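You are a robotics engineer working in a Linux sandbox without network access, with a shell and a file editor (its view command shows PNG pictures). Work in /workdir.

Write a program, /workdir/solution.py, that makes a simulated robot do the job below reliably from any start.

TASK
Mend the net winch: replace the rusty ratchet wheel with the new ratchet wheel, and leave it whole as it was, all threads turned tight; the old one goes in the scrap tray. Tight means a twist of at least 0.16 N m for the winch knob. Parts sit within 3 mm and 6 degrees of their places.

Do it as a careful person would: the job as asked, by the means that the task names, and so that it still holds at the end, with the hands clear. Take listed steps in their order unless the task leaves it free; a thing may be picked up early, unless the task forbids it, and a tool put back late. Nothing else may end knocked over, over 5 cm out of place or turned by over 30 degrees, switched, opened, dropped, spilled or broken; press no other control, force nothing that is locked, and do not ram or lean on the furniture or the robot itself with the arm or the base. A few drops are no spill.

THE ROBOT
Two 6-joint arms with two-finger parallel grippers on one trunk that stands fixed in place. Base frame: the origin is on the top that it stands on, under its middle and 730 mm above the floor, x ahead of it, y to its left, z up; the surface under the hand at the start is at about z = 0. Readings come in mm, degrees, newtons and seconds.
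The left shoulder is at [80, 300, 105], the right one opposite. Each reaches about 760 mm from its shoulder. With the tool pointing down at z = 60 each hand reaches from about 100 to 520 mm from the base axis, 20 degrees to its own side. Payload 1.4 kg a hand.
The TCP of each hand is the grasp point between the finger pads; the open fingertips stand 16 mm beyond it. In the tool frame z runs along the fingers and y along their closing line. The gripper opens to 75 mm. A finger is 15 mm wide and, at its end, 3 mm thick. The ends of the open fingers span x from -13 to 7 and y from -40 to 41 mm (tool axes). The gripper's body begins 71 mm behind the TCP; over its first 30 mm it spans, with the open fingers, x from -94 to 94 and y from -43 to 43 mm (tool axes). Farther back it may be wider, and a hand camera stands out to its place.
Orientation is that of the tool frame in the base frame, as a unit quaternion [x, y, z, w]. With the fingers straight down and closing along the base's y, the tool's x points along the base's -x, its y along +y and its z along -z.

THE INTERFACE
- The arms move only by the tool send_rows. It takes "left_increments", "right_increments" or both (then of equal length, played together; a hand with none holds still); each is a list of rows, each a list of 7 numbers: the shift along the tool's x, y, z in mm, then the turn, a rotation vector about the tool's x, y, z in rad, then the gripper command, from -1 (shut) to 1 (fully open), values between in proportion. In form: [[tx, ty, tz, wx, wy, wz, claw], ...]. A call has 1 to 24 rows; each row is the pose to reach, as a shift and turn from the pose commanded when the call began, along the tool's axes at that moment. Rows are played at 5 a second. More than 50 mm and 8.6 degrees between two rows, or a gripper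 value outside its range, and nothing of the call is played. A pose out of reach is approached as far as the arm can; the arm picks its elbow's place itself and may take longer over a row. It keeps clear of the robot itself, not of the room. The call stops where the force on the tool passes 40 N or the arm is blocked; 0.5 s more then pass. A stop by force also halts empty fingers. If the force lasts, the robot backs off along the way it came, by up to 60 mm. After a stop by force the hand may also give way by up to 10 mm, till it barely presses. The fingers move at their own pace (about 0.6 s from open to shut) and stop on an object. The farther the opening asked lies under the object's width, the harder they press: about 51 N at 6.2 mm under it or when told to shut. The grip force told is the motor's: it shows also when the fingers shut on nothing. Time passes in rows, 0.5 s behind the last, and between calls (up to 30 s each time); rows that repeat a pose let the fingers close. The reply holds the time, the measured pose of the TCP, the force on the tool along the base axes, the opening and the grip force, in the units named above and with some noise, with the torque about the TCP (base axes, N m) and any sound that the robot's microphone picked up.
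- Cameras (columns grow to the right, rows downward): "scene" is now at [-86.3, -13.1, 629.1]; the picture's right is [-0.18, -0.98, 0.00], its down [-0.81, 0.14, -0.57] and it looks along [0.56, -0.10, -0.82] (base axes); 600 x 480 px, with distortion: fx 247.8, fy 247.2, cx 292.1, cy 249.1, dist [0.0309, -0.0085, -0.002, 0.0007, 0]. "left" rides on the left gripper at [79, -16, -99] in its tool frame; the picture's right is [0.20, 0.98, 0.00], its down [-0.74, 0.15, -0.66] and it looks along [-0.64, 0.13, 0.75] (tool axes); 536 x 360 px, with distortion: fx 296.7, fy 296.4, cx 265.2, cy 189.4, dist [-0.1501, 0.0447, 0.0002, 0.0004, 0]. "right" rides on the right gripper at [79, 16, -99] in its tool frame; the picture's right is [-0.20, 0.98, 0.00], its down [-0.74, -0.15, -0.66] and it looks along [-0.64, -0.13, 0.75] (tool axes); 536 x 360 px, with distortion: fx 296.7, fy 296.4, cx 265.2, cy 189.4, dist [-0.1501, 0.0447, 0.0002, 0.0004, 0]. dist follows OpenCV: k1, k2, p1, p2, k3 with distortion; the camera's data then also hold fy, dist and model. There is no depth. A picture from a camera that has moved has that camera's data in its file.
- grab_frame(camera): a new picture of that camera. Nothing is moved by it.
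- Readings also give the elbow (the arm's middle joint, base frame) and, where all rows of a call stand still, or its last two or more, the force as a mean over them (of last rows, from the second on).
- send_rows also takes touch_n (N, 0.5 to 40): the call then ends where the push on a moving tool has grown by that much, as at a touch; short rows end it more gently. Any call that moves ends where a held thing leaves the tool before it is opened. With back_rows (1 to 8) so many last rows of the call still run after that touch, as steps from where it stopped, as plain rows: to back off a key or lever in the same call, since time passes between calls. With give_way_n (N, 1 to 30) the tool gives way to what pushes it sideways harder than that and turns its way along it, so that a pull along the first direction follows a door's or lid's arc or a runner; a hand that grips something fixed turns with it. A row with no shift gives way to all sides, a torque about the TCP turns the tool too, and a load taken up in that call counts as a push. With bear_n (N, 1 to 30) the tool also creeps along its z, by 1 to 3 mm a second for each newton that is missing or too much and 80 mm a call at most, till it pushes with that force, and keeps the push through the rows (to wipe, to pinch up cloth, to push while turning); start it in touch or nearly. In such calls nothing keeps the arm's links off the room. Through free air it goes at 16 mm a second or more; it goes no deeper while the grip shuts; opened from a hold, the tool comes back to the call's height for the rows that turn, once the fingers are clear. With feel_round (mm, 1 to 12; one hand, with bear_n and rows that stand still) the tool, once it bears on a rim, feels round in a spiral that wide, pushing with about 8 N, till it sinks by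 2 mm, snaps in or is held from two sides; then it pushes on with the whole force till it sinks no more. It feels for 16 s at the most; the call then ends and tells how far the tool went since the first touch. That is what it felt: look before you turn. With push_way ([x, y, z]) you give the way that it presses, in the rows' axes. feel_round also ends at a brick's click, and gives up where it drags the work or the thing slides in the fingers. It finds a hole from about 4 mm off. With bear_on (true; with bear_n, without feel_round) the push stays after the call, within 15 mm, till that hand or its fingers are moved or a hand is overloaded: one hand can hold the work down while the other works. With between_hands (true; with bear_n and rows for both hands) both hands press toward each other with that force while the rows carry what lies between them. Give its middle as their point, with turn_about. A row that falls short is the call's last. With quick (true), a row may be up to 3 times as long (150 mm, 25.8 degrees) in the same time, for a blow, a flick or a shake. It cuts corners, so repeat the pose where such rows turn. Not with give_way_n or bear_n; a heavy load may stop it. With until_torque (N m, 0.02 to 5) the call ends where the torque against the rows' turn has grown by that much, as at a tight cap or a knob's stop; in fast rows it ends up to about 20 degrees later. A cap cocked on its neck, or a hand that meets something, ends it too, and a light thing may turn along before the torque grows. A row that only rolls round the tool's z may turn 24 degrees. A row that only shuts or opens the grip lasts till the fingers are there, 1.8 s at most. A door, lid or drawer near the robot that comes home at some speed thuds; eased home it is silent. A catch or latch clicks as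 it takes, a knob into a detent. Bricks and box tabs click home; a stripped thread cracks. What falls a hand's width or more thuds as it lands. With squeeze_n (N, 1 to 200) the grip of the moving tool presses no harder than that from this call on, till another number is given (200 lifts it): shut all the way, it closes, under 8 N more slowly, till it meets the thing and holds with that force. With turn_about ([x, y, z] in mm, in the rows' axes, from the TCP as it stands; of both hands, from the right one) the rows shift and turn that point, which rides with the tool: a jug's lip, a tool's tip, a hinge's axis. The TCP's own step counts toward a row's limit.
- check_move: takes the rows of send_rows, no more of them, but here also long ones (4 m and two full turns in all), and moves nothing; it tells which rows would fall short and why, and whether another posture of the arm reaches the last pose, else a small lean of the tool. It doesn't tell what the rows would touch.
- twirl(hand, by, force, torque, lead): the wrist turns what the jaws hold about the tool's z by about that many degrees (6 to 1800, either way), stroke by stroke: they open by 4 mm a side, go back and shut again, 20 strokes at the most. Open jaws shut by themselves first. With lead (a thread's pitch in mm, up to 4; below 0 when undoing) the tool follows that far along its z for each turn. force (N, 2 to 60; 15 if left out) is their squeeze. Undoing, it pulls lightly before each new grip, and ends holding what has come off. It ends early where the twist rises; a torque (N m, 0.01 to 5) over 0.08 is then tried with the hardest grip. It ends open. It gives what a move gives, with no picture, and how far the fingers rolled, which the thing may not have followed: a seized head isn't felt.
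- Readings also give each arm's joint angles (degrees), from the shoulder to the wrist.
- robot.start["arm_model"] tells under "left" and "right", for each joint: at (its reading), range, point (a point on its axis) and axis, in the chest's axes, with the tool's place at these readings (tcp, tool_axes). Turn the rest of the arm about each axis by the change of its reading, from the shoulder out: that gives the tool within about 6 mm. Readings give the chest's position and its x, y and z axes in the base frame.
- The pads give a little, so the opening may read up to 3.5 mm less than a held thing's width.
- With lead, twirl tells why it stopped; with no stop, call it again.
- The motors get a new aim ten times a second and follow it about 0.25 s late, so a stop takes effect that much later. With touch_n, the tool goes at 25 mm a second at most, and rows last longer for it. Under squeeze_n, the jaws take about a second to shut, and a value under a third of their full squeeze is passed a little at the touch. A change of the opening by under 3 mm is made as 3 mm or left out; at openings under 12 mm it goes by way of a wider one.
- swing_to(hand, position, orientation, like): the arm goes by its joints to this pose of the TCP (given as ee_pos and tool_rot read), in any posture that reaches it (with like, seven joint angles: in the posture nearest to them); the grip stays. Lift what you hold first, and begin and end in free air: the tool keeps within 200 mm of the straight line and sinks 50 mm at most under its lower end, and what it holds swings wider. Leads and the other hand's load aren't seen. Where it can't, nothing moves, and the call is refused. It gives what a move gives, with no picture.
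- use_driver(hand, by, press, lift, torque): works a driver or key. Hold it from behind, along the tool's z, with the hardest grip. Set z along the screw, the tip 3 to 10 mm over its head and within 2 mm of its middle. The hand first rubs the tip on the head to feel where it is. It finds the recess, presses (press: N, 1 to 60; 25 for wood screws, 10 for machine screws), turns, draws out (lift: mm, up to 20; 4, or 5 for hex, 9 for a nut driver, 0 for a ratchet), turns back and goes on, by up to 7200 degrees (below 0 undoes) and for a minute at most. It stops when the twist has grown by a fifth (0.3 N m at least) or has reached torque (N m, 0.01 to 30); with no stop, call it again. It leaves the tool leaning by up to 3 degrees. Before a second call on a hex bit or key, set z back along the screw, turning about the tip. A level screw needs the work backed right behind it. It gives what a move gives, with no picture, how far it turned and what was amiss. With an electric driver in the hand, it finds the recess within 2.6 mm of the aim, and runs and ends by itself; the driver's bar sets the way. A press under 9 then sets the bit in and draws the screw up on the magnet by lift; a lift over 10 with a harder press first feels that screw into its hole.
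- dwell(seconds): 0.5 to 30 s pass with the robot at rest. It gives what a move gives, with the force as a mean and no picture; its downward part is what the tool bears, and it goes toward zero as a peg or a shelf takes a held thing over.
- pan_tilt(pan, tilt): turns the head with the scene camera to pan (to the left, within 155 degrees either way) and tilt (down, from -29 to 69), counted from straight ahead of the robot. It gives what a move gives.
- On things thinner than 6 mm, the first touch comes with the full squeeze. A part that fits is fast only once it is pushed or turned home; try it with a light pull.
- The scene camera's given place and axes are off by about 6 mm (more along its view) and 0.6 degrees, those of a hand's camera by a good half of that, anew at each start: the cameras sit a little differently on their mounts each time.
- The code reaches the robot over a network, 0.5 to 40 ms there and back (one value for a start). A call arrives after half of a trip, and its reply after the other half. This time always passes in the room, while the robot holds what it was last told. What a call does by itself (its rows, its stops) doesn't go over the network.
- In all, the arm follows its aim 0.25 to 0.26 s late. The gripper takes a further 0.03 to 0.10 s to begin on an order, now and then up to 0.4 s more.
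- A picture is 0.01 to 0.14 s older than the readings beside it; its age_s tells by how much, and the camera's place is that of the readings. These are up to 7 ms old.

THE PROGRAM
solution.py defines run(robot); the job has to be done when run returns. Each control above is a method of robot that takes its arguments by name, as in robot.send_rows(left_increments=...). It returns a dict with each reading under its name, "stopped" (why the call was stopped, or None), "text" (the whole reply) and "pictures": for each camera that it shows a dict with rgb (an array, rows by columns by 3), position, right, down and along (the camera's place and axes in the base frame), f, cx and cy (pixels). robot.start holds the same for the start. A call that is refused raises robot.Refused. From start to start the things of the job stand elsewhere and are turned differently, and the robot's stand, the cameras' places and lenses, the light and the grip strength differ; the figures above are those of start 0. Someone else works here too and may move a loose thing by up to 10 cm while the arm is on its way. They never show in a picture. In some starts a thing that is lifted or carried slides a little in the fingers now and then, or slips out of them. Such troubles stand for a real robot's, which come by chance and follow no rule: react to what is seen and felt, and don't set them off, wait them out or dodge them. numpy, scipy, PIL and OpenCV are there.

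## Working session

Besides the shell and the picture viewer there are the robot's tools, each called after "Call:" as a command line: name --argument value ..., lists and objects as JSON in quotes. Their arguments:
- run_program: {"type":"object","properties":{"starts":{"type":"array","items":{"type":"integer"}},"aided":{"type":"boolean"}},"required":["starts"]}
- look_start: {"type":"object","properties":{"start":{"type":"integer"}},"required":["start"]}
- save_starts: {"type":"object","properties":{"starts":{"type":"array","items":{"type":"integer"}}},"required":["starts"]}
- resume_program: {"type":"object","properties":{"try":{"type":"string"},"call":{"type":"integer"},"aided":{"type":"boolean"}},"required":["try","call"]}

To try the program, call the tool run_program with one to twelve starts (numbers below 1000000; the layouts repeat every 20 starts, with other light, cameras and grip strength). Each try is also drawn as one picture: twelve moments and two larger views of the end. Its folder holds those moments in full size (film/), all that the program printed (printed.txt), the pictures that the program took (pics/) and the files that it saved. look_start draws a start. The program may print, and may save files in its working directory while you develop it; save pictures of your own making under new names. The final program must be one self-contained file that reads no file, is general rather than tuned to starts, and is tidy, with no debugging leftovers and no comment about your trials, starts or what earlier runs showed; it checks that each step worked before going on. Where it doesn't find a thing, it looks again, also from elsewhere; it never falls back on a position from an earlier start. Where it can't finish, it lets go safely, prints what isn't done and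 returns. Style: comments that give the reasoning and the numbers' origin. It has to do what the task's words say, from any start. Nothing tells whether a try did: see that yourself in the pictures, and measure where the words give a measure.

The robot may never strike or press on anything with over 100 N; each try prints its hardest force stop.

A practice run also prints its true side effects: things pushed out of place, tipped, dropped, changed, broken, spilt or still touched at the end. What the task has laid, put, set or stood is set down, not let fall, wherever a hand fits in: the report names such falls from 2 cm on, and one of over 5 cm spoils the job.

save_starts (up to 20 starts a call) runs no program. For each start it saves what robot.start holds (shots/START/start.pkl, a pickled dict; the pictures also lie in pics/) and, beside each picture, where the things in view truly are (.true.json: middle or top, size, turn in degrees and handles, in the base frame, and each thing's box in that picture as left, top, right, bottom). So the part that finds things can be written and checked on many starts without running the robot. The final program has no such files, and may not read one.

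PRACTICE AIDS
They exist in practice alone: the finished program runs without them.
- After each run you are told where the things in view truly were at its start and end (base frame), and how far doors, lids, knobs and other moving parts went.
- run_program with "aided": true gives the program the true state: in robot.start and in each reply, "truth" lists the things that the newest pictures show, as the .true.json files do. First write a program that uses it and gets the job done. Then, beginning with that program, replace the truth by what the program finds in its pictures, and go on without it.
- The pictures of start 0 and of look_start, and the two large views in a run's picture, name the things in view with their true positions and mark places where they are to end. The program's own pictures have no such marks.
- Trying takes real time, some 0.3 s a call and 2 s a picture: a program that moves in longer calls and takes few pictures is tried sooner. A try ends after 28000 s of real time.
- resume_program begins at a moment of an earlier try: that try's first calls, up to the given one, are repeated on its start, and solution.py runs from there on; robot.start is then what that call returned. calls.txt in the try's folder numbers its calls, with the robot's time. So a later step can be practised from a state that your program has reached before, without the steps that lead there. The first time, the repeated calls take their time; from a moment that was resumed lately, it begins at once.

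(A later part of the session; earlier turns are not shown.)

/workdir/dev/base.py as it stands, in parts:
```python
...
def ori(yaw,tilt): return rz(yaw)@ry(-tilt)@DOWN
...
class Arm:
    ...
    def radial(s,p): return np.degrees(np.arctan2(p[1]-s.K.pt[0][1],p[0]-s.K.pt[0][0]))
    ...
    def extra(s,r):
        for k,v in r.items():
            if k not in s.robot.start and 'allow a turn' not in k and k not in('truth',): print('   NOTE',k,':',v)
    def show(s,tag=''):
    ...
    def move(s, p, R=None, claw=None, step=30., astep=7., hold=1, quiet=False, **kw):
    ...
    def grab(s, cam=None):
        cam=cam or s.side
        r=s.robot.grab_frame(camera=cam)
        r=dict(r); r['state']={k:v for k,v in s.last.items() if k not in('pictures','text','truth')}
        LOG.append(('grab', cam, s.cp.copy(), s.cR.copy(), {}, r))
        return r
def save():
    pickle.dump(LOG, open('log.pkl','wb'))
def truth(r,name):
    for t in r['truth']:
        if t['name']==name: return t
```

View /workdir/pics/m.png

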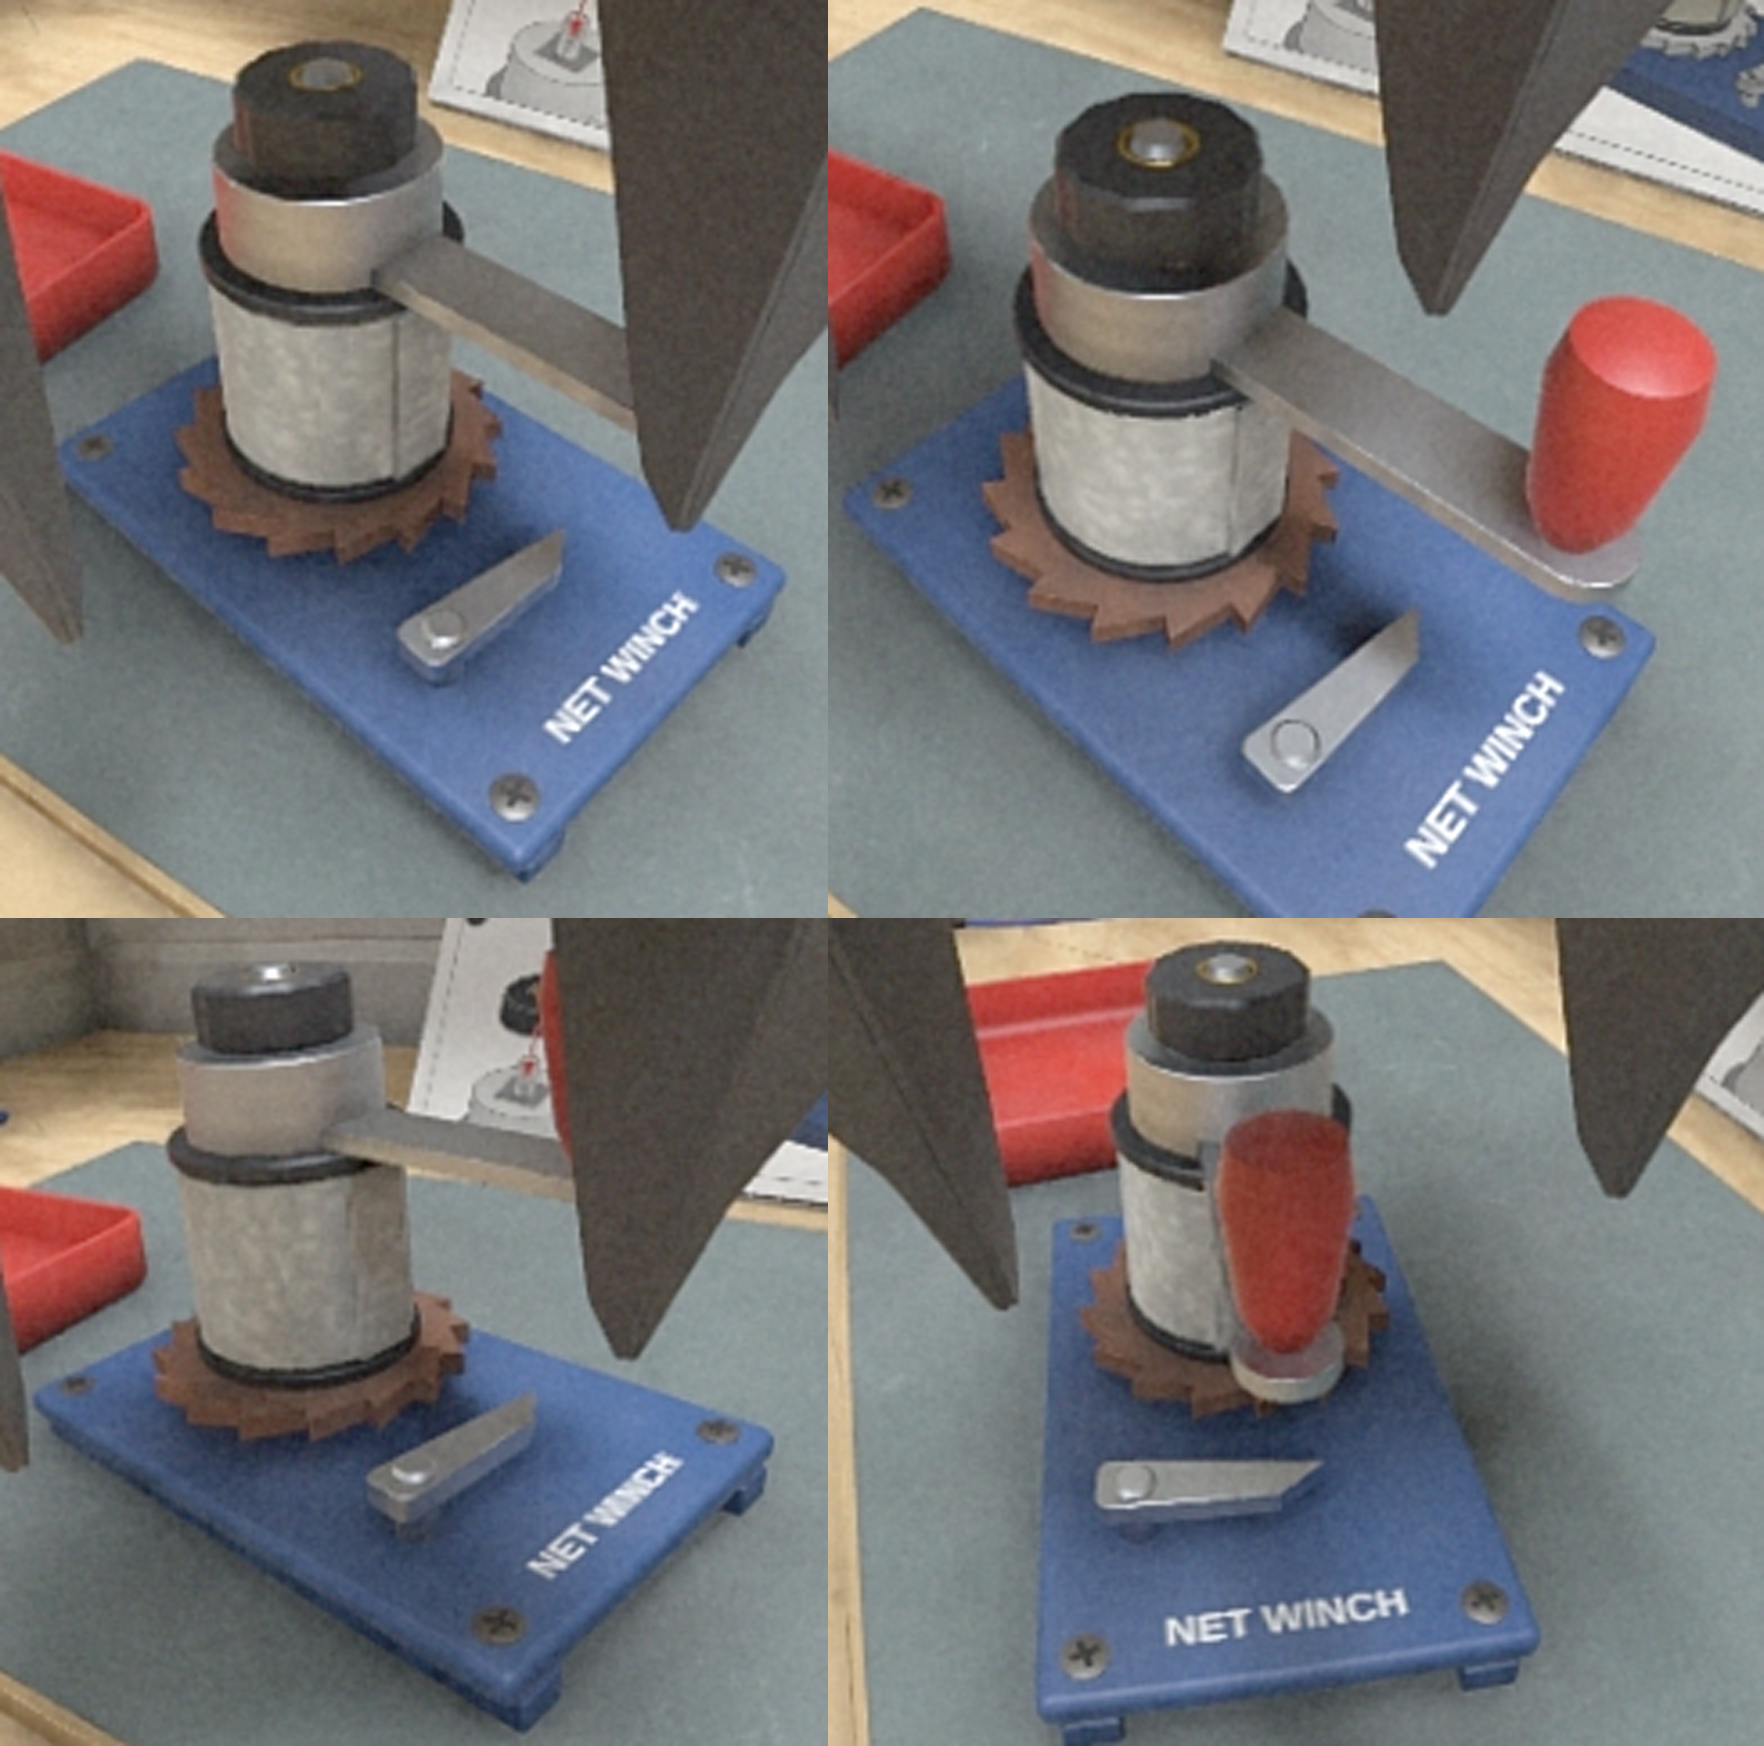

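```bash
cd /workdir; python3 - <<'EOF'
import pickle,numpy as np,cv2
log=pickle.load(open('runs/004_start0/log.pkl','rb'))
g=[l for l in log if l[0]=='grab']
# hand-clicked points in the zoomed crops -> rough bundle
crops={3:(170,45,0,0),1:(190,105,828,0),5:(185,70,0,918),6:(140,115,828,918)}
pts={3:{'A':(93,446),'C':(514,797),'D':(735,568),'top':(325,70),'rivet':(442,625),'ptip':(563,527),'pc1':(430,668),'pc2':(396,635),'pk':(562,566)},
     1:{'A':(891,492),'D':(1601,636),'top':(1157,140),'rivet':(1296,740),'ptip':(1419,610),'pc1':(1286,792),'pc2':(1241,748),'h':(1642,345),'pk':(1417,655)},
     5:{'A':(77,1384),'C':(497,1622),'D':(718,1431),'top':(275,968),'rivet':(413,1473),'ptip':(531,1393),'pc1':(392,1503),'pc2':(366,1480),'pk':(534,1415)},
     6:{'A':(1084,1229),'C':(1085,1655),'D':(1484,1600),'top':(1227,965),'rivet':(1134,1479),'ptip':(1324,1461),'pc1':(1094,1508),'pc2':(1096,1462),'h':(1287,1143),'pk':(1282,1497)}}
from scipy.optimize import least_squares
from scipy.spatial.transform import Rotation as Rot
names=['A','C','D','top','rivet','ptip','pc1','pc2','h','pk']
X0=np.array([[-52,-42,27],[92,-42,27],[92,42,27],[0,0,131],[55,-25,42],[55,20,41],[60,-30,41],[50,-30,41],[82,0,139],[60,10,41]],float)
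W=Rot.from_euler('z',-100,degrees=True).as_matrix(); w0=np.array([290,-46,0.])
def proj(pic,C,R,X):
    K=np.array([[pic['f'],0,pic['cx']],[0,pic['fy'],pic['cy']],[0,0,1]])
    return cv2.projectPoints((X-C)@R,np.zeros(3),np.zeros(3),K,np.array(pic['dist']))[0][:,0]
def res(v):
    X=v[:30].reshape(-1,3); out=[]
    for k,i in enumerate(pts):
        pic=g[i][5]['pictures']['right']; d=v[30+6*k:36+6*k]
        R=Rot.from_rotvec(d[3:]).as_matrix()@np.array([pic['right'],pic['down'],pic['along']]).T
        uv=proj(pic,pic['position']+d[:3],R,X@W.T+w0)
        x0,y0,ox,oy=crops[i]
        for n,(a,b) in pts[i].items():
            u=535-(x0+(a-ox+.5)/3.6-.5); vv=359-(y0+(b-oy+.5)/3.6-.5)
            out+=list(uv[names.index(n)]-[u,vv])
        out+=list(d[:3]/30)
    out+=list((X[3]-[0,0,131])*10)+[10*(X[0,2]-X[1,2]),10*(X[1,2]-X[2,2]),10*(X[0,1]-X[1,1]),10*(X[1,1]+X[2,1]),10*(X[0,0]+X[1,0]-40),10*(X[1,0]-X[2,0]),3*(X[1,0]-X[2,1]-50)]
    return np.array(out)
s=least_squares(res,np.r_[X0.ravel(),np.zeros(24)])
print(np.abs(s.fun).max())
for n,x in zip(names,s.x[:30].reshape(-1,3)): print(n,x.round(1))
for d in s.x[30:].reshape(-1,6): print(d[:3].round(1),np.degrees(d[3:]).round(2))
for i in (1,3,14,16):
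    im=g[i][5]['pictures'][g[i][1]]['rgb']; print(im.dtype,im.reshape(-1,3).mean(0))
EOF
```

```text
1.678747839069672
A [-50.  -39.9  28.5]
C [ 90.  -39.9  28.5]
D [90.  39.9 28.5]
top [  0.   0. 131.]
rivet [ 59.4 -27.6  41.8]
ptip [59.7 11.6 41.2]
pc1 [ 63.8 -36.4  40.8]
pc2 [ 53.6 -35.4  41.5]
h [8.330e+01 1.000e-01 1.373e+02]
pk [66.5  2.2 41.7]
[-13.7  15.7 -14.5] [ 4.21 -4.07 -0.93]
[-14.7  16.7 -12. ] [ 4.29 -4.03 -0.93]
[-10.2  17.   -8.3] [ 4.53 -3.76 -0.21]
[-11.2  14.8  -6. ] [ 2.54 -4.24 -0.57]
uint8 [111.58841211 102.64133499  95.87842558]
uint8 [121.99322658 116.19181696 105.50315609]
uint8 [97.47672575 85.17320688 74.85643138]
uint8 [112.41676513  90.61591003  76.16881219]
```

```bash
cd /workdir; cat > dev/vis.py <<'EOF'
import numpy as np, cv2
from scipy.spatial import ConvexHull
from scipy.spatial.transform import Rotation as Rot

def unit(v):
    return v / np.maximum(np.linalg.norm(v, axis=-1, keepdims=True), 1e-9)
def rotvec(w): return Rot.from_rotvec(w).as_matrix()
def logrot(R): return Rot.from_matrix(R).as_rotvec()
def rz(d): return rotvec([0, 0, np.radians(d)])

COLOURS = dict(blue=(58, 82, 135), board=(112, 124, 122), rust=(112, 74, 58), black=(45, 45, 45), strap=(165, 163, 150),
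               red=(185, 45, 38), finger=(56, 54, 52), screw=(95, 95, 95), steel=None, brass=(120, 100, 50), bright=(150, 150, 152))

class Pose:
    def __init__(self, p=(0, 0, 0), R=np.eye(3), parent=None):
        self.p, self.R, self.parent = np.array(p, float), np.array(R, float), parent
    def world(self):
        if self.parent is None:
            return self.p, self.R
        p, R = self.parent.world()
        return p + R @ self.p, R @ self.R
    def chain(self):
        return [self] + (self.parent.chain() if self.parent else [])

class Round:
    def __init__(self, r, z0, z1, colour, at=(0, 0), r1=None, weight=1.0, rims=(1, 1), hole=False):
        self.r0, self.r1, self.z0, self.z1 = r, r if r1 is None else r1, z0, z1
        self.colour, self.at, self.weight, self.rims, self.hole = colour, np.array([*at, 0.0]), weight, rims, hole
        self.centre = self.at + [0, 0, (z0 + z1) / 2]
        self.size = np.hypot(max(self.r0, self.r1), (z1 - z0) / 2)
    def hit(self, o, d):
        o = o - self.at
        k = (self.r1 - self.r0) / (self.z1 - self.z0)
        ro = self.r0 + k * (o[2] - self.z0)
        a = d[:, 0] ** 2 + d[:, 1] ** 2 - (k * d[:, 2]) ** 2
        b = d[:, :2] @ o[:2] - ro * k * d[:, 2]
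        disc = b * b - a * (o[:2] @ o[:2] - ro * ro)
        t = (-b - np.sqrt(np.maximum(disc, 0))) / np.where(np.abs(a) < 1e-9, 1e-9, a)
        z = o[2] + t * d[:, 2]
        best = np.where((disc > 0) & (t > 0) & (z >= self.z0) & (z <= self.z1), t, np.inf)
        for z, r in ((self.z0, self.r0), (self.z1, self.r1)):
            t = (z - o[2]) / np.where(np.abs(d[:, 2]) < 1e-9, 1e-9, d[:, 2])
            inside = (t > 0) & (np.linalg.norm(o[:2] + t[:, None] * d[:, :2], axis=1) <= r)
            best = np.where(inside, np.minimum(t, best), best)
        return best
    def edges(self, eye, step):
        out = []
        for z, r, use in ((self.z0, self.r0, self.rims[0]), (self.z1, self.r1, self.rims[1])):
            if use:
                a = np.linspace(0, 2 * np.pi, max(12, int(2 * np.pi * r / step)), endpoint=False)
                n = np.c_[np.cos(a), np.sin(a), 0 * a]
                out.append((self.at + r * n + [0, 0, z], np.c_[-n[:, 1], n[:, 0], 0 * a], n))
        if self.z1 - self.z0 > 2.5:
            e = eye - self.at
            k = (self.r1 - self.r0) / (self.z1 - self.z0)
            c = (self.r0 + k * (e[2] - self.z0)) / max(np.hypot(e[0], e[1]), 1e-6)
            if abs(c) < 1:
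                m = max(1, int((self.z1 - self.z0) / step))
                z = (np.arange(m) + 0.5) / m * (self.z1 - self.z0)
                for a in np.arctan2(e[1], e[0]) + np.array([-1, 1]) * np.arccos(c):
                    n = np.tile([np.cos(a), np.sin(a), 0], (m, 1))
                    out.append((self.at + (self.r0 + k * z)[:, None] * n + np.outer(z + self.z0, [0, 0, 1]), unit(k * n + [0, 0, 1]), n))
        return out

def along(a, b, step):
    m = max(1, int(np.linalg.norm(b - a) / step))
    return a + np.outer((np.arange(m) + 0.5) / m, b - a), np.tile(unit(b - a), (m, 1))

class Prism:
    def __init__(self, corners, z0, z1, colour, weight=1.0, fillet=0.0, rims=(1, 1)):
        self.a = np.array(corners, float)
        self.e = np.roll(self.a, -1, 0) - self.a
        self.n = unit(np.c_[self.e[:, 1], -self.e[:, 0], 0 * self.e[:, 0]])
        self.z0, self.z1, self.colour, self.weight, self.fillet, self.rims = z0, z1, colour, weight, fillet, rims
        self.centre = np.r_[self.a.mean(0), (z0 + z1) / 2]
        self.size = np.hypot(np.linalg.norm(self.a - self.centre[:2], axis=1).max(), (z1 - z0) / 2)
    def hit(self, o, d):
        rel = self.a - o[:2]
        den = np.outer(d[:, 0], self.e[:, 1]) - np.outer(d[:, 1], self.e[:, 0])
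        den[np.abs(den) < 1e-9] = 1e-9
        t = (rel[:, 0] * self.e[:, 1] - rel[:, 1] * self.e[:, 0]) / den
        u = (np.outer(d[:, 1], rel[:, 0]) - np.outer(d[:, 0], rel[:, 1])) / den
        crosses = (u >= 0) & (u < 1)
        z = o[2] + t * d[:, 2:]
        best = np.where(crosses & (t > 0) & (z >= self.z0) & (z <= self.z1), t, np.inf).min(1)
        for z in (self.z0, self.z1):
            tz = (z - o[2]) / np.where(np.abs(d[:, 2]) < 1e-9, 1e-9, d[:, 2])
            inside = (tz > 0) & ((crosses & (t > tz[:, None])).sum(1) % 2 == 1)
            best = np.where(inside, np.minimum(tz, best), best)
        return best
    def edges(self, eye, step):
        out = []
        for i, (a, e, n) in enumerate(zip(self.a, self.e, self.n)):
            facing = (eye[:2] - a) @ n[:2] > 0
            for z, up, use in ((self.z0, -1, self.rims[0]), (self.z1, 1, self.rims[1])):
                outline = facing != ((eye[2] - z) * up > 0)
                if not use or not (outline or facing and not self.fillet):
                    continue
                P, T = along(np.r_[a, z], np.r_[a + e, z], step)
                if self.fillet:
                    m = unit(np.cross(T, P - eye))
                    m *= np.sign(m @ (n + [0, 0, up]))[:, None]
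                    P = P + self.fillet * (m - n - [0, 0, up])
                out.append((P, T, np.tile(n, (len(P), 1))))
            if self.z1 - self.z0 > 4 and not self.fillet:
                P, T = along(np.r_[a, self.z0], np.r_[a, self.z1], step)
                out.append((P, T, np.tile(unit(n + self.n[i - 1]), (len(P), 1))))
        return out

class Hull:
    def __init__(self, corners, colour, weight=1.0):
        self.v = np.array(corners, float)
        self.hull = ConvexHull(self.v)
        self.colour, self.weight = colour, weight
        self.centre = self.v.mean(0)
        self.size = np.linalg.norm(self.v - self.centre, axis=1).max()
    def hit(self, o, d):
        eq = self.hull.equations
        den = d @ eq[:, :3].T
        t = -(eq[:, :3] @ o + eq[:, 3]) / np.where(np.abs(den) < 1e-9, 1e-9, den)
        near, far = np.where(den < 0, t, -np.inf).max(1), np.where(den >= 0, t, np.inf).min(1)
        return np.where((near < far) & (near > 0), near, np.inf)
    def edges(self, eye, step):
        eq, out = self.hull.equations, []
        seen = eq[:, :3] @ eye + eq[:, 3] > 0
        for i in np.flatnonzero(seen):
            for k, j in enumerate(self.hull.neighbors[i]):
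                if not seen[j]:
                    a, b = self.v[np.delete(self.hull.simplices[i], k)]
                    P, T = along(a, b, step)
                    out.append((P, T, np.tile(unit(eq[i, :3] + eq[j, :3]), (len(P), 1))))
        return out

class Body:
    def __init__(self, solids, pose, name=''):
        self.solids, self.pose, self.name = solids, pose, name

def cast(bodies, eye, d):
    """Distance along each ray to the first solid, and that solid's number."""
    best, which, k = np.full(len(d), np.inf), np.full(len(d), -1), 0
    for body in bodies:
        p, R = body.pose.world()
        o, dl = (eye - p) @ R, d @ R
        for s in body.solids:
            c = s.centre - o
            near = np.flatnonzero(c @ c - np.maximum(dl @ c, 0) ** 2 <= s.size ** 2)
            if len(near):
                t = s.hit(o, dl[near])
                closer = t < best[near]
                best[near[closer]], which[near[closer]] = t[closer], k
            k += 1
    return best, which

class View:
    def __init__(self, pic, pose):
        self.pic, self.pose, self.f = pic, pose, pic['f']
        self.rgb = cv2.GaussianBlur(pic['rgb'].astype(np.float32), (0, 0), 0.6)
        self.h, self.w = self.rgb.shape[:2]
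    def project(self, X):
        p, R = self.pose.world()
        c = (X - p) @ R
        z = np.maximum(c[..., 2], 1e-3)
        x, y = np.clip(c[..., 0] / z, -2, 2), np.clip(c[..., 1] / z, -2, 2)
        k1, k2, p1, p2, k3 = self.pic['dist']
        r2 = x * x + y * y
        g = 1 + r2 * (k1 + r2 * (k2 + r2 * k3))
        return np.stack([self.pic['cx'] + self.f * (x * g + 2 * p1 * x * y + p2 * (r2 + 2 * x * x)),
                         self.pic['cy'] + self.pic['fy'] * (y * g + p1 * (r2 + 2 * y * y) + 2 * p2 * x * y)], -1)
    def rays(self, uv):
        K = np.array([[self.f, 0, self.pic['cx']], [0, self.pic['fy'], self.pic['cy']], [0, 0, 1]])
        xy = cv2.undistortPointsIter(np.array(uv, float).reshape(-1, 1, 2), K, np.array(self.pic['dist'], float), None, None,
                                     (cv2.TERM_CRITERIA_COUNT, 12, 0))[:, 0]
        return unit(np.c_[xy, np.ones(len(xy))]) @ self.pose.world()[1].T
    def inside(self, uv, margin=3):
        return (uv[..., 0] >= margin) & (uv[..., 0] < self.w - margin) & (uv[..., 1] >= margin) & (uv[..., 1] < self.h - margin)
    def sample(self, uv):
        flat = uv.reshape(len(uv), -1, 2).astype(np.float32)
        return cv2.remap(self.rgb, flat, None, cv2.INTER_LINEAR, borderMode=cv2.BORDER_REPLICATE).reshape(*uv.shape[:-1], 3)

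def tone(logstep):
    """Colour step with its brightness part halved, since shadows change that."""
    return logstep - 0.6 * logstep.mean(-1, keepdims=True)

class Edges:
    """The points of a body's edges that a view can see."""
    def __init__(self, view, body, scene, px=4.0):
        self.view, self.body = view, body
        eye = view.pose.world()[0]
        p, R = body.pose.world()
        local = (eye - p) @ R
        solids = [s for b in scene for s in b.solids]
        first = sum(len(b.solids) for b in scene[:scene.index(body)])
        parts = [(*e, np.full(len(e[0]), first + k)) for k, s in enumerate(body.solids) if s.weight
                 for e in s.edges(local, px * np.linalg.norm(local - s.centre) / view.f)]
        P, T, N, own = (np.concatenate(x) for x in zip(*parts))
        X = P @ R.T + p
        keep = view.inside(view.project(X))
        P, T, N, own, X = P[keep], T[keep], N[keep], own[keep], X[keep]
        dist = np.linalg.norm(X - eye, axis=1)
        across = np.cross(T @ R.T, unit(X - eye))
        M = unit(across) * (dist / view.f)[:, None]
        t, which = cast(scene, eye, unit(np.vstack([X + 0.3 * N @ R.T, X + 1.5 * M, X - 1.5 * M]) - eye))
        t, (_, plus, minus) = t.reshape(3, -1), which.reshape(3, -1)
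        keep = (t[0] > dist - 1.2) & ((plus == own) | (minus == own)) & (np.linalg.norm(across, axis=1) > 0.25)
        logs = np.array([np.log(np.array(COLOURS[s.colour] or (np.nan,) * 3) + 10.0) for s in solids] + [[np.nan] * 3])
        step = tone(logs[plus] - logs[minus])
        size = np.linalg.norm(step, axis=1)
        steel = np.array([s.colour in ('steel', 'bright') for s in solids])[own]
        keep &= ~(size < 0.1) | steel
        self.known = (size >= 0.1)[keep]
        self.step = np.nan_to_num(unit(step))[keep]
        self.weight = (np.array([s.weight for s in solids])[own] * np.where(size < 0.1, 0.5, 1))[keep]
        self.P, self.T, self.M, self.own = P[keep], T[keep], (M @ R)[keep], own[keep] - first
    def placed(self):
        p, R = self.body.pose.world()
        return self.P @ R.T + p, self.M @ R.T, self.T @ R.T
    def strength(self, step, colour):
        """How well colour steps (per pixel, across the edge) match the expected ones: 0 to 1."""
        g = tone(step / (colour + 10))
        size = np.linalg.norm(g, axis=-1) + 1e-6
        shape = (-1,) + (1,) * (g.ndim - 2)
        match = np.maximum((g * self.step.reshape(*shape, 3)).sum(-1), 0) / size
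        return size ** 2 / (size ** 2 + 0.035 ** 2) * np.where(self.known.reshape(shape), match ** 2, 0.6)
    def measure(self, reach):
        """Look across every edge point for the three likeliest colour steps."""
        X, M, T = self.placed()
        uv = self.view.project(X)
        du = self.view.project(X + M) - uv
        dt = unit(self.view.project(X + 0.1 * T) - uv)
        s = np.arange(-reach - 1.5, reach + 1.6, 0.5)
        at = uv[:, None] + s[:, None] * du[:, None]
        prof = sum(self.view.sample(at + k * dt[:, None]) for k in (-1.3, 0, 1.3)) / 3
        step = (prof[:, 4:] + prof[:, 3:-1] - prof[:, 1:-3] - prof[:, :-4]) / 3
        score = self.strength(step, prof[:, 2:-2]) * self.view.inside(at[:, 2:-2], 1)
        size = np.linalg.norm(step, axis=-1)
        a, b, c = size[:, :-2], size[:, 1:-1], size[:, 2:]
        score = score[:, 1:-1] * ((b > a) & (b >= c))
        where = s[3:-3] + 0.25 * (a - c) / np.minimum(a - 2 * b + c, -1e-6)
        top = np.argsort(-score, axis=1)[:, :3]
        self.score = np.take_along_axis(score, top, 1)
        self.where = np.where(self.score > 0, np.take_along_axis(where, top, 1), 0)
        p, R = self.view.pose.world()
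        self.X0, self.M0 = (X - p) @ R, M @ R / (M * M).sum(1, keepdims=True)
    def offsets(self):
        """Pixels by which each found step lies beyond the model's edge, as the poses now stand."""
        p, R = self.view.pose.world()
        X = self.placed()[0]
        c = (X - p) @ R
        depth = np.linalg.norm(c, axis=1) / np.linalg.norm(self.X0, axis=1)
        return self.where - (((c - self.X0) * self.M0).sum(1) / depth)[:, None], X, self.M0 @ R.T / depth[:, None]
    def support(self, width=1.0):
        r = self.offsets()[0]
        return (self.score * np.exp(-0.5 * (r / width) ** 2)).max(1)

def fit(targets, scene, free, reaches=(9, 5, 3), px=4.0):
    """Move the free poses until the edges of the targets [(view, body)] lie on the pictures' colour steps.
    free: {pose: (mm, degrees)} with the expected size of each pose's error, single numbers or per axis."""
    poses = list(free)
    start = [(q.p.copy(), q.R.copy()) for q in poses]
    prior = np.concatenate([np.r_[np.ones(3) / free[q][0], np.ones(3) / np.radians(free[q][1])] for q in poses])
    for reach in reaches:
        sets = [Edges(v, b, scene, px) for v, b in targets]
        sets = [e for e in sets if len(e.P)]
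        for e in sets:
            e.measure(reach)
        for width in np.geomspace(reach / 2, max(reach / 4.5, 0.7), 6):
            off = np.concatenate([np.r_[p - q.p, logrot(R @ q.R.T)] for q, (p, R) in zip(poses, start)])
            H, g = np.diag(prior ** 2), prior ** 2 * off
            for e in sets:
                r, X, M = e.offsets()
                w = e.score * np.exp(-0.5 * (r / width) ** 2)
                w = w / (w.sum(1, keepdims=True) + 0.25) * e.weight[:, None] / (2.0 * width) ** 2
                J = np.zeros((len(X), 6 * len(poses)))
                for sign, chain in ((1, e.body.pose.chain()), (-1, e.view.pose.chain())):
                    for q in chain:
                        if q in free:
                            axes, k = q.parent.world()[1] if q.parent else np.eye(3), 6 * poses.index(q)
                            J[:, k:k + 6] += sign * np.c_[M @ axes, np.cross(X - q.world()[0], M) @ axes]
                H += J.T @ (J * w.sum(1)[:, None])
                g += J.T @ (w * r).sum(1)
            for q, d in zip(poses, np.linalg.solve(H, g).reshape(-1, 6)):
                q.p, q.R = q.p + d[:3], rotvec(d[3:]) @ q.R
    return sets, np.linalg.inv(H)

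def search(view, body, scene, moves, px=6.0):
    """Score of the body's edges after each of the world moves (shift, turn about the body's origin)."""
    e = Edges(view, body, scene, px)
    if len(e.P) < 8:
        return np.zeros(len(moves))
    X, M, _ = e.placed()
    at = X[:, None] + moves
    a, b = view.project(at - 1.5 * M[:, None]), view.project(at + 1.5 * M[:, None])
    ca, cb = view.sample(a), view.sample(b)
    return e.weight @ (e.strength((cb - ca) / 3, (ca + cb) / 2) * view.inside(a)) / e.weight.sum()

def draw(view, sets, scale=3, crop=True, flip=True):
    im = cv2.resize((255*(view.pic['rgb'][..., ::-1]/255.)**0.75).astype(np.uint8), None, fx=scale, fy=scale, interpolation=cv2.INTER_CUBIC)
    allp=[]
    for e in sets:
        if e.view is not view: continue
        uv = view.project(e.placed()[0]); sup = e.support() if hasattr(e,'score') else np.ones(len(uv)); allp.append(uv)
        for (u, v), s in zip(uv, sup):
            cv2.circle(im, (int(((u + .5) * scale - .5)*16), int(((v + .5) * scale - .5)*16)), 18, (0, 255, 0) if s > 0.25 else (255, 0, 255), -1, cv2.LINE_AA, 4)
    if crop and allp:
        uv=np.vstack(allp); c=(uv.min(0)+uv.max(0))/2; n=crop if crop>1 else 260
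        x0=int(np.clip(c[0]-n/2,0,view.w-n)); y0=int(np.clip(c[1]-n/2,0,view.h-n))
        im=im[y0*scale:(y0+n)*scale,x0*scale:(x0+n)*scale]
    return np.ascontiguousarray(im[::-1, ::-1]) if flip else im
def tile(ims,cols,out):
    ims=list(ims)
    while len(ims)%cols: ims.append(np.zeros_like(ims[0]))
    cv2.imwrite(out,np.vstack([np.hstack(ims[i:i+cols]) for i in range(0,len(ims),cols)]))
EOF
cat > dev/models.py <<'EOF'
from vis import *
D=dict(ptop=28.0,pbot=21.0,fil=1.5,sx=10.,sr=4.5,sz=28.4,pw0=35.5,pw1=41.5,
 wr=39.,wroot=33.,w0=35.,w1=41.,wph=0.,hub=12.,h1=56.,
 dr=28.,ds=26.,df0=45.,df1=90.,d1=94.,cr=23.,c1=114.,ca=9.,ca1=100.,cl=83.5,
 kr=17.6,k0=115.,k1=129.,br=6.5,shr=5.,sht=131.,hr0=7.,hr1=11.,hr2=9.5,hz1=128.,hz2=137.,
 p0x=53.5,p0y=-35.5,p1x=64.,p1y=-36.4,p2x=66.5,p2y=2.2,p3x=59.7,p3y=11.6)
def rect(x0,x1,y0,y1): return [(x0,y0),(x1,y0),(x1,y1),(x0,y1)]
def plate(D=D):
    return [Prism(rect(-60,100,-50,50),D['pbot'],D['ptop'],'blue',fillet=D['fil'],rims=(0,1)),
            *[Prism(rect(-58,98,y-6,y+6),11,D['pbot'],'blue',weight=0) for y in (-42,42)],
            *[Round(D['sr'],D['sz']-.5,D['sz'],'screw',(x,y),rims=(0,1)) for x in (-60+D['sx'],100-D['sx']) for y in (-50+D['sx'],50-D['sx'])],
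            Prism([(D['p%dx'%i],D['p%dy'%i]) for i in range(4)],D['pw0'],D['pw1'],'bright',weight=.5),
            Round(D['shr'],28,D['sht'],'steel')]
def teeth(D):
    out=[]
    for k in range(16):
        a=np.radians(22.5*k+D['wph'])
        u=np.array([np.cos(a),np.sin(a)])
        out+=[D['wr']*u,D['wroot']*u][::D.get('wdir',1)]
    return out
def wheel(D=D,c='rust'):
    return [Prism(teeth(D),D['w0'],D['w1'],c),Prism(rect(-D['hub'],D['hub'],-D['hub'],D['hub']),D['w1'],D['h1'],c)]
def drum(D=D):
    return [Round(D['dr'],41,D['df0'],'black'),Round(D['ds'],D['df0'],D['df1'],'strap',rims=(1,0)),Round(D['dr'],D['df1'],D['d1'],'black')]
def crank(D=D):
    a=np.radians(np.arange(-90,91,30)); L=D['cl']
    return [Round(D['cr'],D['d1'],D['c1'],'steel'),Prism([(20,-D['ca'])]+[(L+D['ca']*np.cos(t),D['ca']*np.sin(t)) for t in a]+[(20,D['ca'])],D['d1'],D['ca1'],'steel'),
            Round(D['hr0'],D['ca1'],D['hz1'],'red',(L,0),D['hr1'],rims=(1,0)),Round(D['hr1'],D['hz1'],D['hz2'],'red',(L,0),D['hr2'],rims=(0,1))]
def knob(D=D):
    return [Round(D['kr'],D['k0'],D['k1'],'black'),Round(D['br'],D['k1'],D['k1']+.2,'brass',rims=(0,1))]
def board(): return [Prism(rect(-330,330,-150,150),0,11,'board',weight=0)]
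EOF
cat > dev/t2.py <<'EOF'
import pickle,sys,time; sys.path.insert(0,'dev')
from models import *
np.set_printoptions(suppress=True,linewidth=200,precision=2)
log=pickle.load(open('runs/004_start0/log.pkl','rb'))
g=[l for l in log if l[0]=='grab']
W=Pose([290,-46,0],rz(-100))
D['wdir']=-1
def mk(D): return [Body(plate(D),W,'plate'),Body(wheel(D),W,'wheel'),Body(drum(D),W,'drum'),Body(crank(D),W,'crank'),Body(knob(D),W,'knob'),Body(board(),Pose([337,-120,0],rz(-89)))]
scene=mk(D); ims=[]; views=[]
for i,l in enumerate(g):
    pic=l[5]['pictures'][l[1]]
    R0=Rot.from_matrix(np.array([pic['right'],pic['down'],pic['along']]).T).as_matrix()
    cam=Pose(pic['position'],R0); v=View(pic,cam); t=time.time()
    gx,gy=np.meshgrid(np.arange(-50,51,1.5),np.arange(-50,51,1.5))
    mv=np.outer(gx,R0[:,0])+np.outer(gy,R0[:,1])
    s=sum(search(v,b,scene,mv) for b in scene[:5]); k=s.argmax()
    to=W.p+[0,0,70]-cam.p
    cam.R=rotvec(np.cross(unit(to+mv[k]),unit(to)))@cam.R
    t1=time.time()
    sets,C=fit([(v,b) for b in scene[:5]],scene,{cam:(20,5)},reaches=(14,9,5,3))
    print(i,l[1],s[k].round(2),mv[k],'dp',cam.p-pic['position'],'dR',np.degrees(logrot(cam.R@R0.T)),[round(e.support().mean(),2) for e in sets],'%.2f %.2f'%(t1-t,time.time()-t1))
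    ims.append(draw(v,sets,2)); views.append((cam.p,cam.R))
pickle.dump(views,open('dev/views4.pkl','wb'))
tile([ims[i] for i in (0,1,3,5,6,7,13,14,16)],3,'pics/m.png')
EOF
python3 dev/t2.py
```

```text
0 right 1.59 [  8.05 -22.17  -9.68] dp [-15.34  14.63 -12.61] dR [ 4.97 -4.61 -0.6 ] [np.float64(0.58), np.float64(0.4), np.float64(0.66), np.float64(0.41), np.float64(0.59)] 0.34 0.09
1 right 1.55 [  8.98 -21.82  -6.02] dp [-16.42  14.09 -15.21] dR [ 4.84 -4.81 -0.47] [np.float64(0.54), np.float64(0.33), np.float64(0.63), np.float64(0.4), np.float64(0.57)] 0.29 0.09
2 right 1.82 [  4.69 -26.37 -15.  ] dp [-14.57  13.21 -16.87] dR [ 5.18 -5.02 -0.36] [np.float64(0.62), np.float64(0.37), np.float64(0.71), np.float64(0.39), np.float64(0.51)] 0.24 0.09
3 right 1.82 [  6.04 -24.15  -8.08] dp [-15.31  11.63 -19.4 ] dR [ 5.09 -5.1  -0.24] [np.float64(0.6), np.float64(0.38), np.float64(0.69), np.float64(0.31), np.float64(0.48)] 0.27 0.09
4 right 1.83 [  7.15 -23.19 -20.28] dp [-11.1   17.7  -11.04] dR [ 5.   -4.44 -0.41] [np.float64(0.57), np.float64(0.52), np.float64(0.56), np.float64(0.35), np.float64(0.37)] 0.25 0.09
5 right 1.84 [  6.52 -22.56 -16.33] dp [ -9.89  17.3  -11.53] dR [ 4.77 -4.27 -0.19] [np.float64(0.54), np.float64(0.54), np.float64(0.52), np.float64(0.3), np.float64(0.3)] 0.26 0.09
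6 right 1.65 [ -3.85 -10.58 -16.54] dp [-11.03  14.44  -7.01] dR [ 2.79 -4.04 -0.63] [np.float64(0.59), np.float64(0.48), np.float64(0.54), np.float64(0.37), np.float64(0.47)] 0.27 0.09
7 right 1.71 [  0.71 -33.4   -2.52] dp [-17.37  19.01 -12.18] dR [ 5.49 -4.25 -0.66] [np.float64(0.53), np.float64(0.41), np.float64(0.59), np.float64(0.29), np.float64(0.51)] 0.26 0.09
8 right 1.45 [ 10.35 -22.14  -9.64] dp [-15.45  16.38  -9.79] dR [ 4.81 -4.69 -0.32] [np.float64(0.62), np.float64(0.28), np.float64(0.6), np.float64(0.41), np.float64(0.6)] 0.28 0.08
9 right 1.38 [ 12.48 -23.45 -14.38] dp [-11.52  14.96  -4.56] dR [ 4.68 -3.78  1.86] [np.float64(0.36), np.float64(0.91), np.float64(0.45), np.float64(0.57)] 0.13 0.07
10 right 1.75 [  6.84 -26.55 -14.6 ] dp [-15.8   14.12 -15.44] dR [ 4.99 -5.15 -0.09] [np.float64(0.61), np.float64(0.38), np.float64(0.71), np.float64(0.4), np.float64(0.48)] 0.27 0.09
11 right 1.68 [  7.35 -22.24 -13.27] dp [-14.65  14.64 -12.06] dR [ 5.28 -4.51 -0.38] [np.float64(0.6), np.float64(0.37), np.float64(0.69), np.float64(0.43), np.float64(0.56)] 0.25 0.09
12 right 1.74 [  6.12 -27.05 -15.78] dp [-15.46  14.58 -15.02] dR [ 5.03 -5.04 -0.11] [np.float64(0.64), np.float64(0.4), np.float64(0.7), np.float64(0.39), np.float64(0.51)] 0.31 0.09
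13 left 2.64 [2.19 1.4  0.71] dp [-11.71   2.2   -5.18] dR [-1.3  -1.77  1.31] [np.float64(0.47), np.float64(0.28), np.float64(0.64), np.float64(0.36), np.float64(0.45)] 0.27 0.09
14 left 2.64 [2.24 1.32 0.7 ] dp [-11.28   1.78  -4.79] dR [-1.2  -1.93  1.22] [np.float64(0.47), np.float64(0.28), np.float64(0.65), np.float64(0.36), np.float64(0.45)] 0.29 0.10
15 left 2.49 [ 0.46  0.93 -0.41] dp [-10.42   2.87  -7.08] dR [-1.31 -1.99  1.03] [np.float64(0.38), np.float64(0.29), np.float64(0.63), np.float64(0.34), np.float64(0.51)] 0.26 0.09
16 left 2.42 [ 0.43  0.98 -0.32] dp [-9.48  2.73 -7.21] dR [-1.33 -2.25  0.92] [np.float64(0.37), np.float64(0.33), np.float64(0.64), np.float64(0.34), np.float64(0.48)] 0.27 0.09
17 left 2.49 [ 0.53  0.83 -0.54] dp [-7.04  2.83 -7.75] dR [-1.25 -1.62  0.49] [np.float64(0.34), np.float64(0.32), np.float64(0.56), np.float64(0.32), np.float64(0.4)] 0.25 0.09
18 left 2.35 [ 0.51  0.86 -0.51] dp [-1.95  6.39 -5.77] dR [-1.   -1.5  -0.77] [np.float64(0.3), np.float64(0.33), np.float64(0.56), np.float64(0.36), np.float64(0.44)] 0.27 0.09
19 left 2.44 [1.59 0.85 2.  ] dp [-13.59   0.91  -8.68] dR [-1.14 -2.1   0.62] [np.float64(0.35), np.float64(0.3), np.float64(0.62), np.float64(0.29), np.float64(0.5)] 0.32 0.09
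20 left 2.74 [-0.56  0.18 -0.39] dp [-6.38  4.37 -4.14] dR [-1.31 -1.22  0.8 ] [np.float64(0.47), np.float64(0.3), np.float64(0.63), np.float64(0.4), np.float64(0.6)] 0.21 0.09
21 left 2.73 [2.77 0.96 1.97] dp [-10.3    3.51  -3.41] dR [-1.26 -1.37  0.96] [np.float64(0.51), np.float64(0.23), np.float64(0.67), np.float64(0.37), np.float64(0.48)] 0.28 0.10
22 left 2.18 [2.58 1.25 2.07] dp [-10.23   2.64  -1.91] dR [-0.84 -1.03  1.04] [np.float64(0.51), np.float64(0.25), np.float64(0.62), np.float64(0.39), np.float64(0.54)] 0.21 0.09
23 left 2.53 [2.2  1.38 0.71] dp [-11.04   2.28  -6.84] dR [-1.25 -1.87  0.72] [np.float64(0.44), np.float64(0.29), np.float64(0.64), np.float64(0.36), np.float64(0.49)] 0.28 0.10
24 left 2.59 [2.2  1.4  0.68] dp [-9.87  3.27 -5.81] dR [-1.5  -1.54  0.9 ] [np.float64(0.51), np.float64(0.27), np.float64(0.69), np.float64(0.36), np.float64(0.47)] 0.28 0.10
25 left 2.54 [2.19 1.39 0.71] dp [-11.31   2.55  -7.08] dR [-1.36 -1.9   0.78] [np.float64(0.46), np.float64(0.3), np.float64(0.65), np.float64(0.35), np.float64(0.48)] 0.30 0.10
```

View /workdir/pics/m.png

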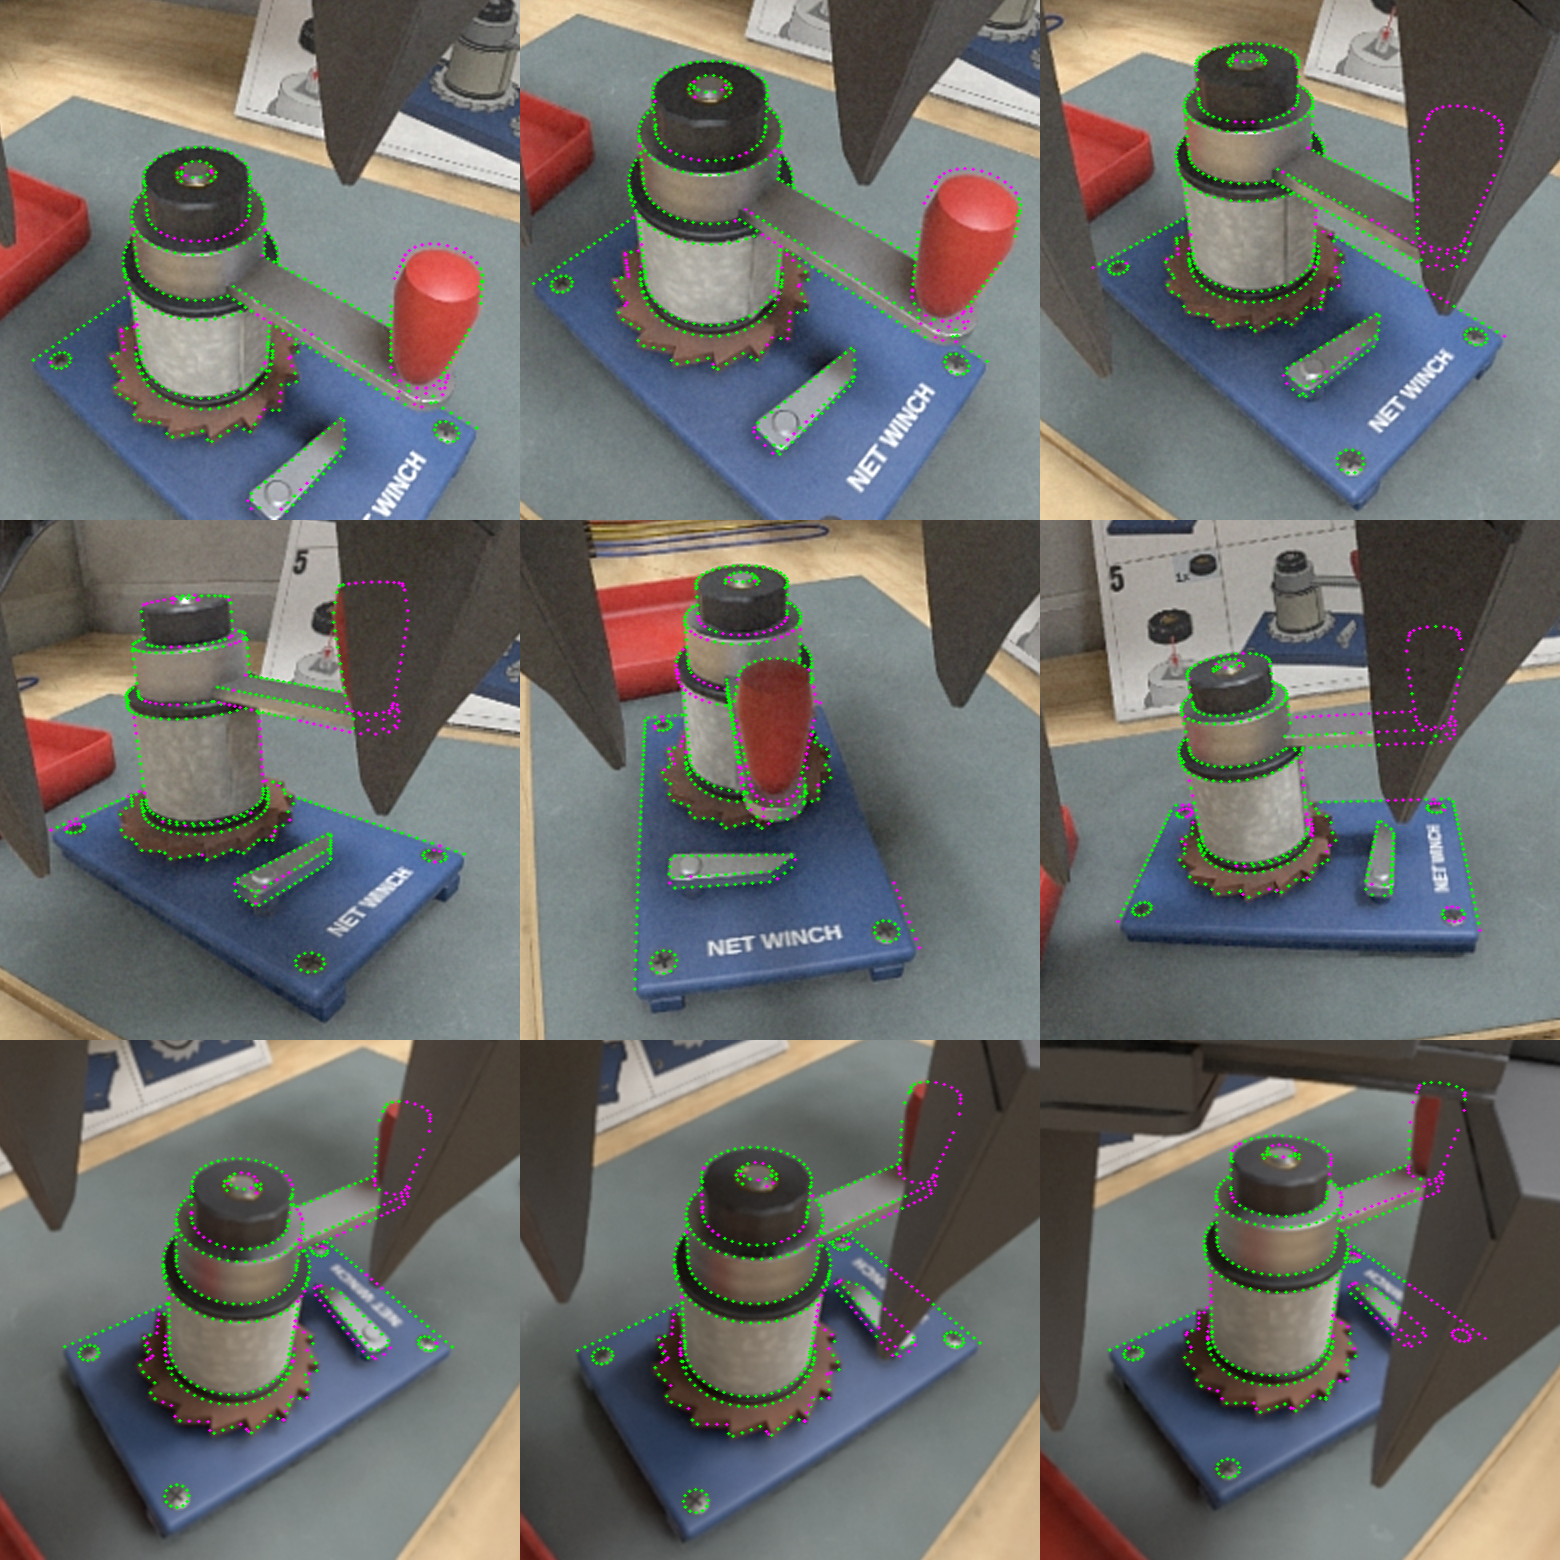

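```bash
cd /workdir; sed -i "s/if k not in s.robot.start and 'allow a turn' not in k/if k not in s.robot.start and 'mean force' not in k and 'allow a turn' not in k/" dev/base.py
cat > dev/e3.py <<'EOF'
def run(robot):
    R=Arm(robot,'right'); L=Arm(robot,'left')
    try:
        nw=np.array(truth(robot.start,'new ratchet wheel')['centre'])
        R.move([330,-330,100],ori(0,0))
        for c in (1,0.5,0,-0.5,-1,1):
            R.move(R.cp,claw=c,hold=4); R.grab()
        y=R.radial(nw)
        for back,z,tilt,dy in ((30,90,5,0),(30,60,20,0),(10,70,10,30),(10,70,10,-30),(0,55,25,0)):
            p=nw-back*(rz(y+dy)@[1,0,0]); p[2]=z
            R.move(p,ori(y+dy,tilt),hold=2); R.grab()
        R.move([250,-300,190],ori(0,20))
        L.move([300,250,190],ori(0,20))
        tr=np.array(truth(robot.start,'scrap tray')['centre'])
        y=L.radial(tr)
        for back,z,tilt,dy in ((60,130,5,0),(90,100,15,0),(60,120,10,30)):
            p=tr-back*(rz(y+dy)@[1,0,0]); p[2]=z
            L.move(p,ori(y+dy,tilt),hold=2); L.grab()
        L.move([300,250,210],ori(-30,30))
        R.move([290,-46,200],ori(30,25))
        L.move([280,60,230],ori(-75,35)); L.grab(); L.grab('right')
        R.move([290,-46,200],ori(70,35)); L.grab(); L.grab('right')
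        R.move([290,-46,200],ori(0,35),claw=0,hold=3); L.grab(); L.grab('right'); L.grab('scene')
    finally:
        save()
EOF
cat dev/base.py dev/e3.py > solution.py
```

```text
(no output)
```

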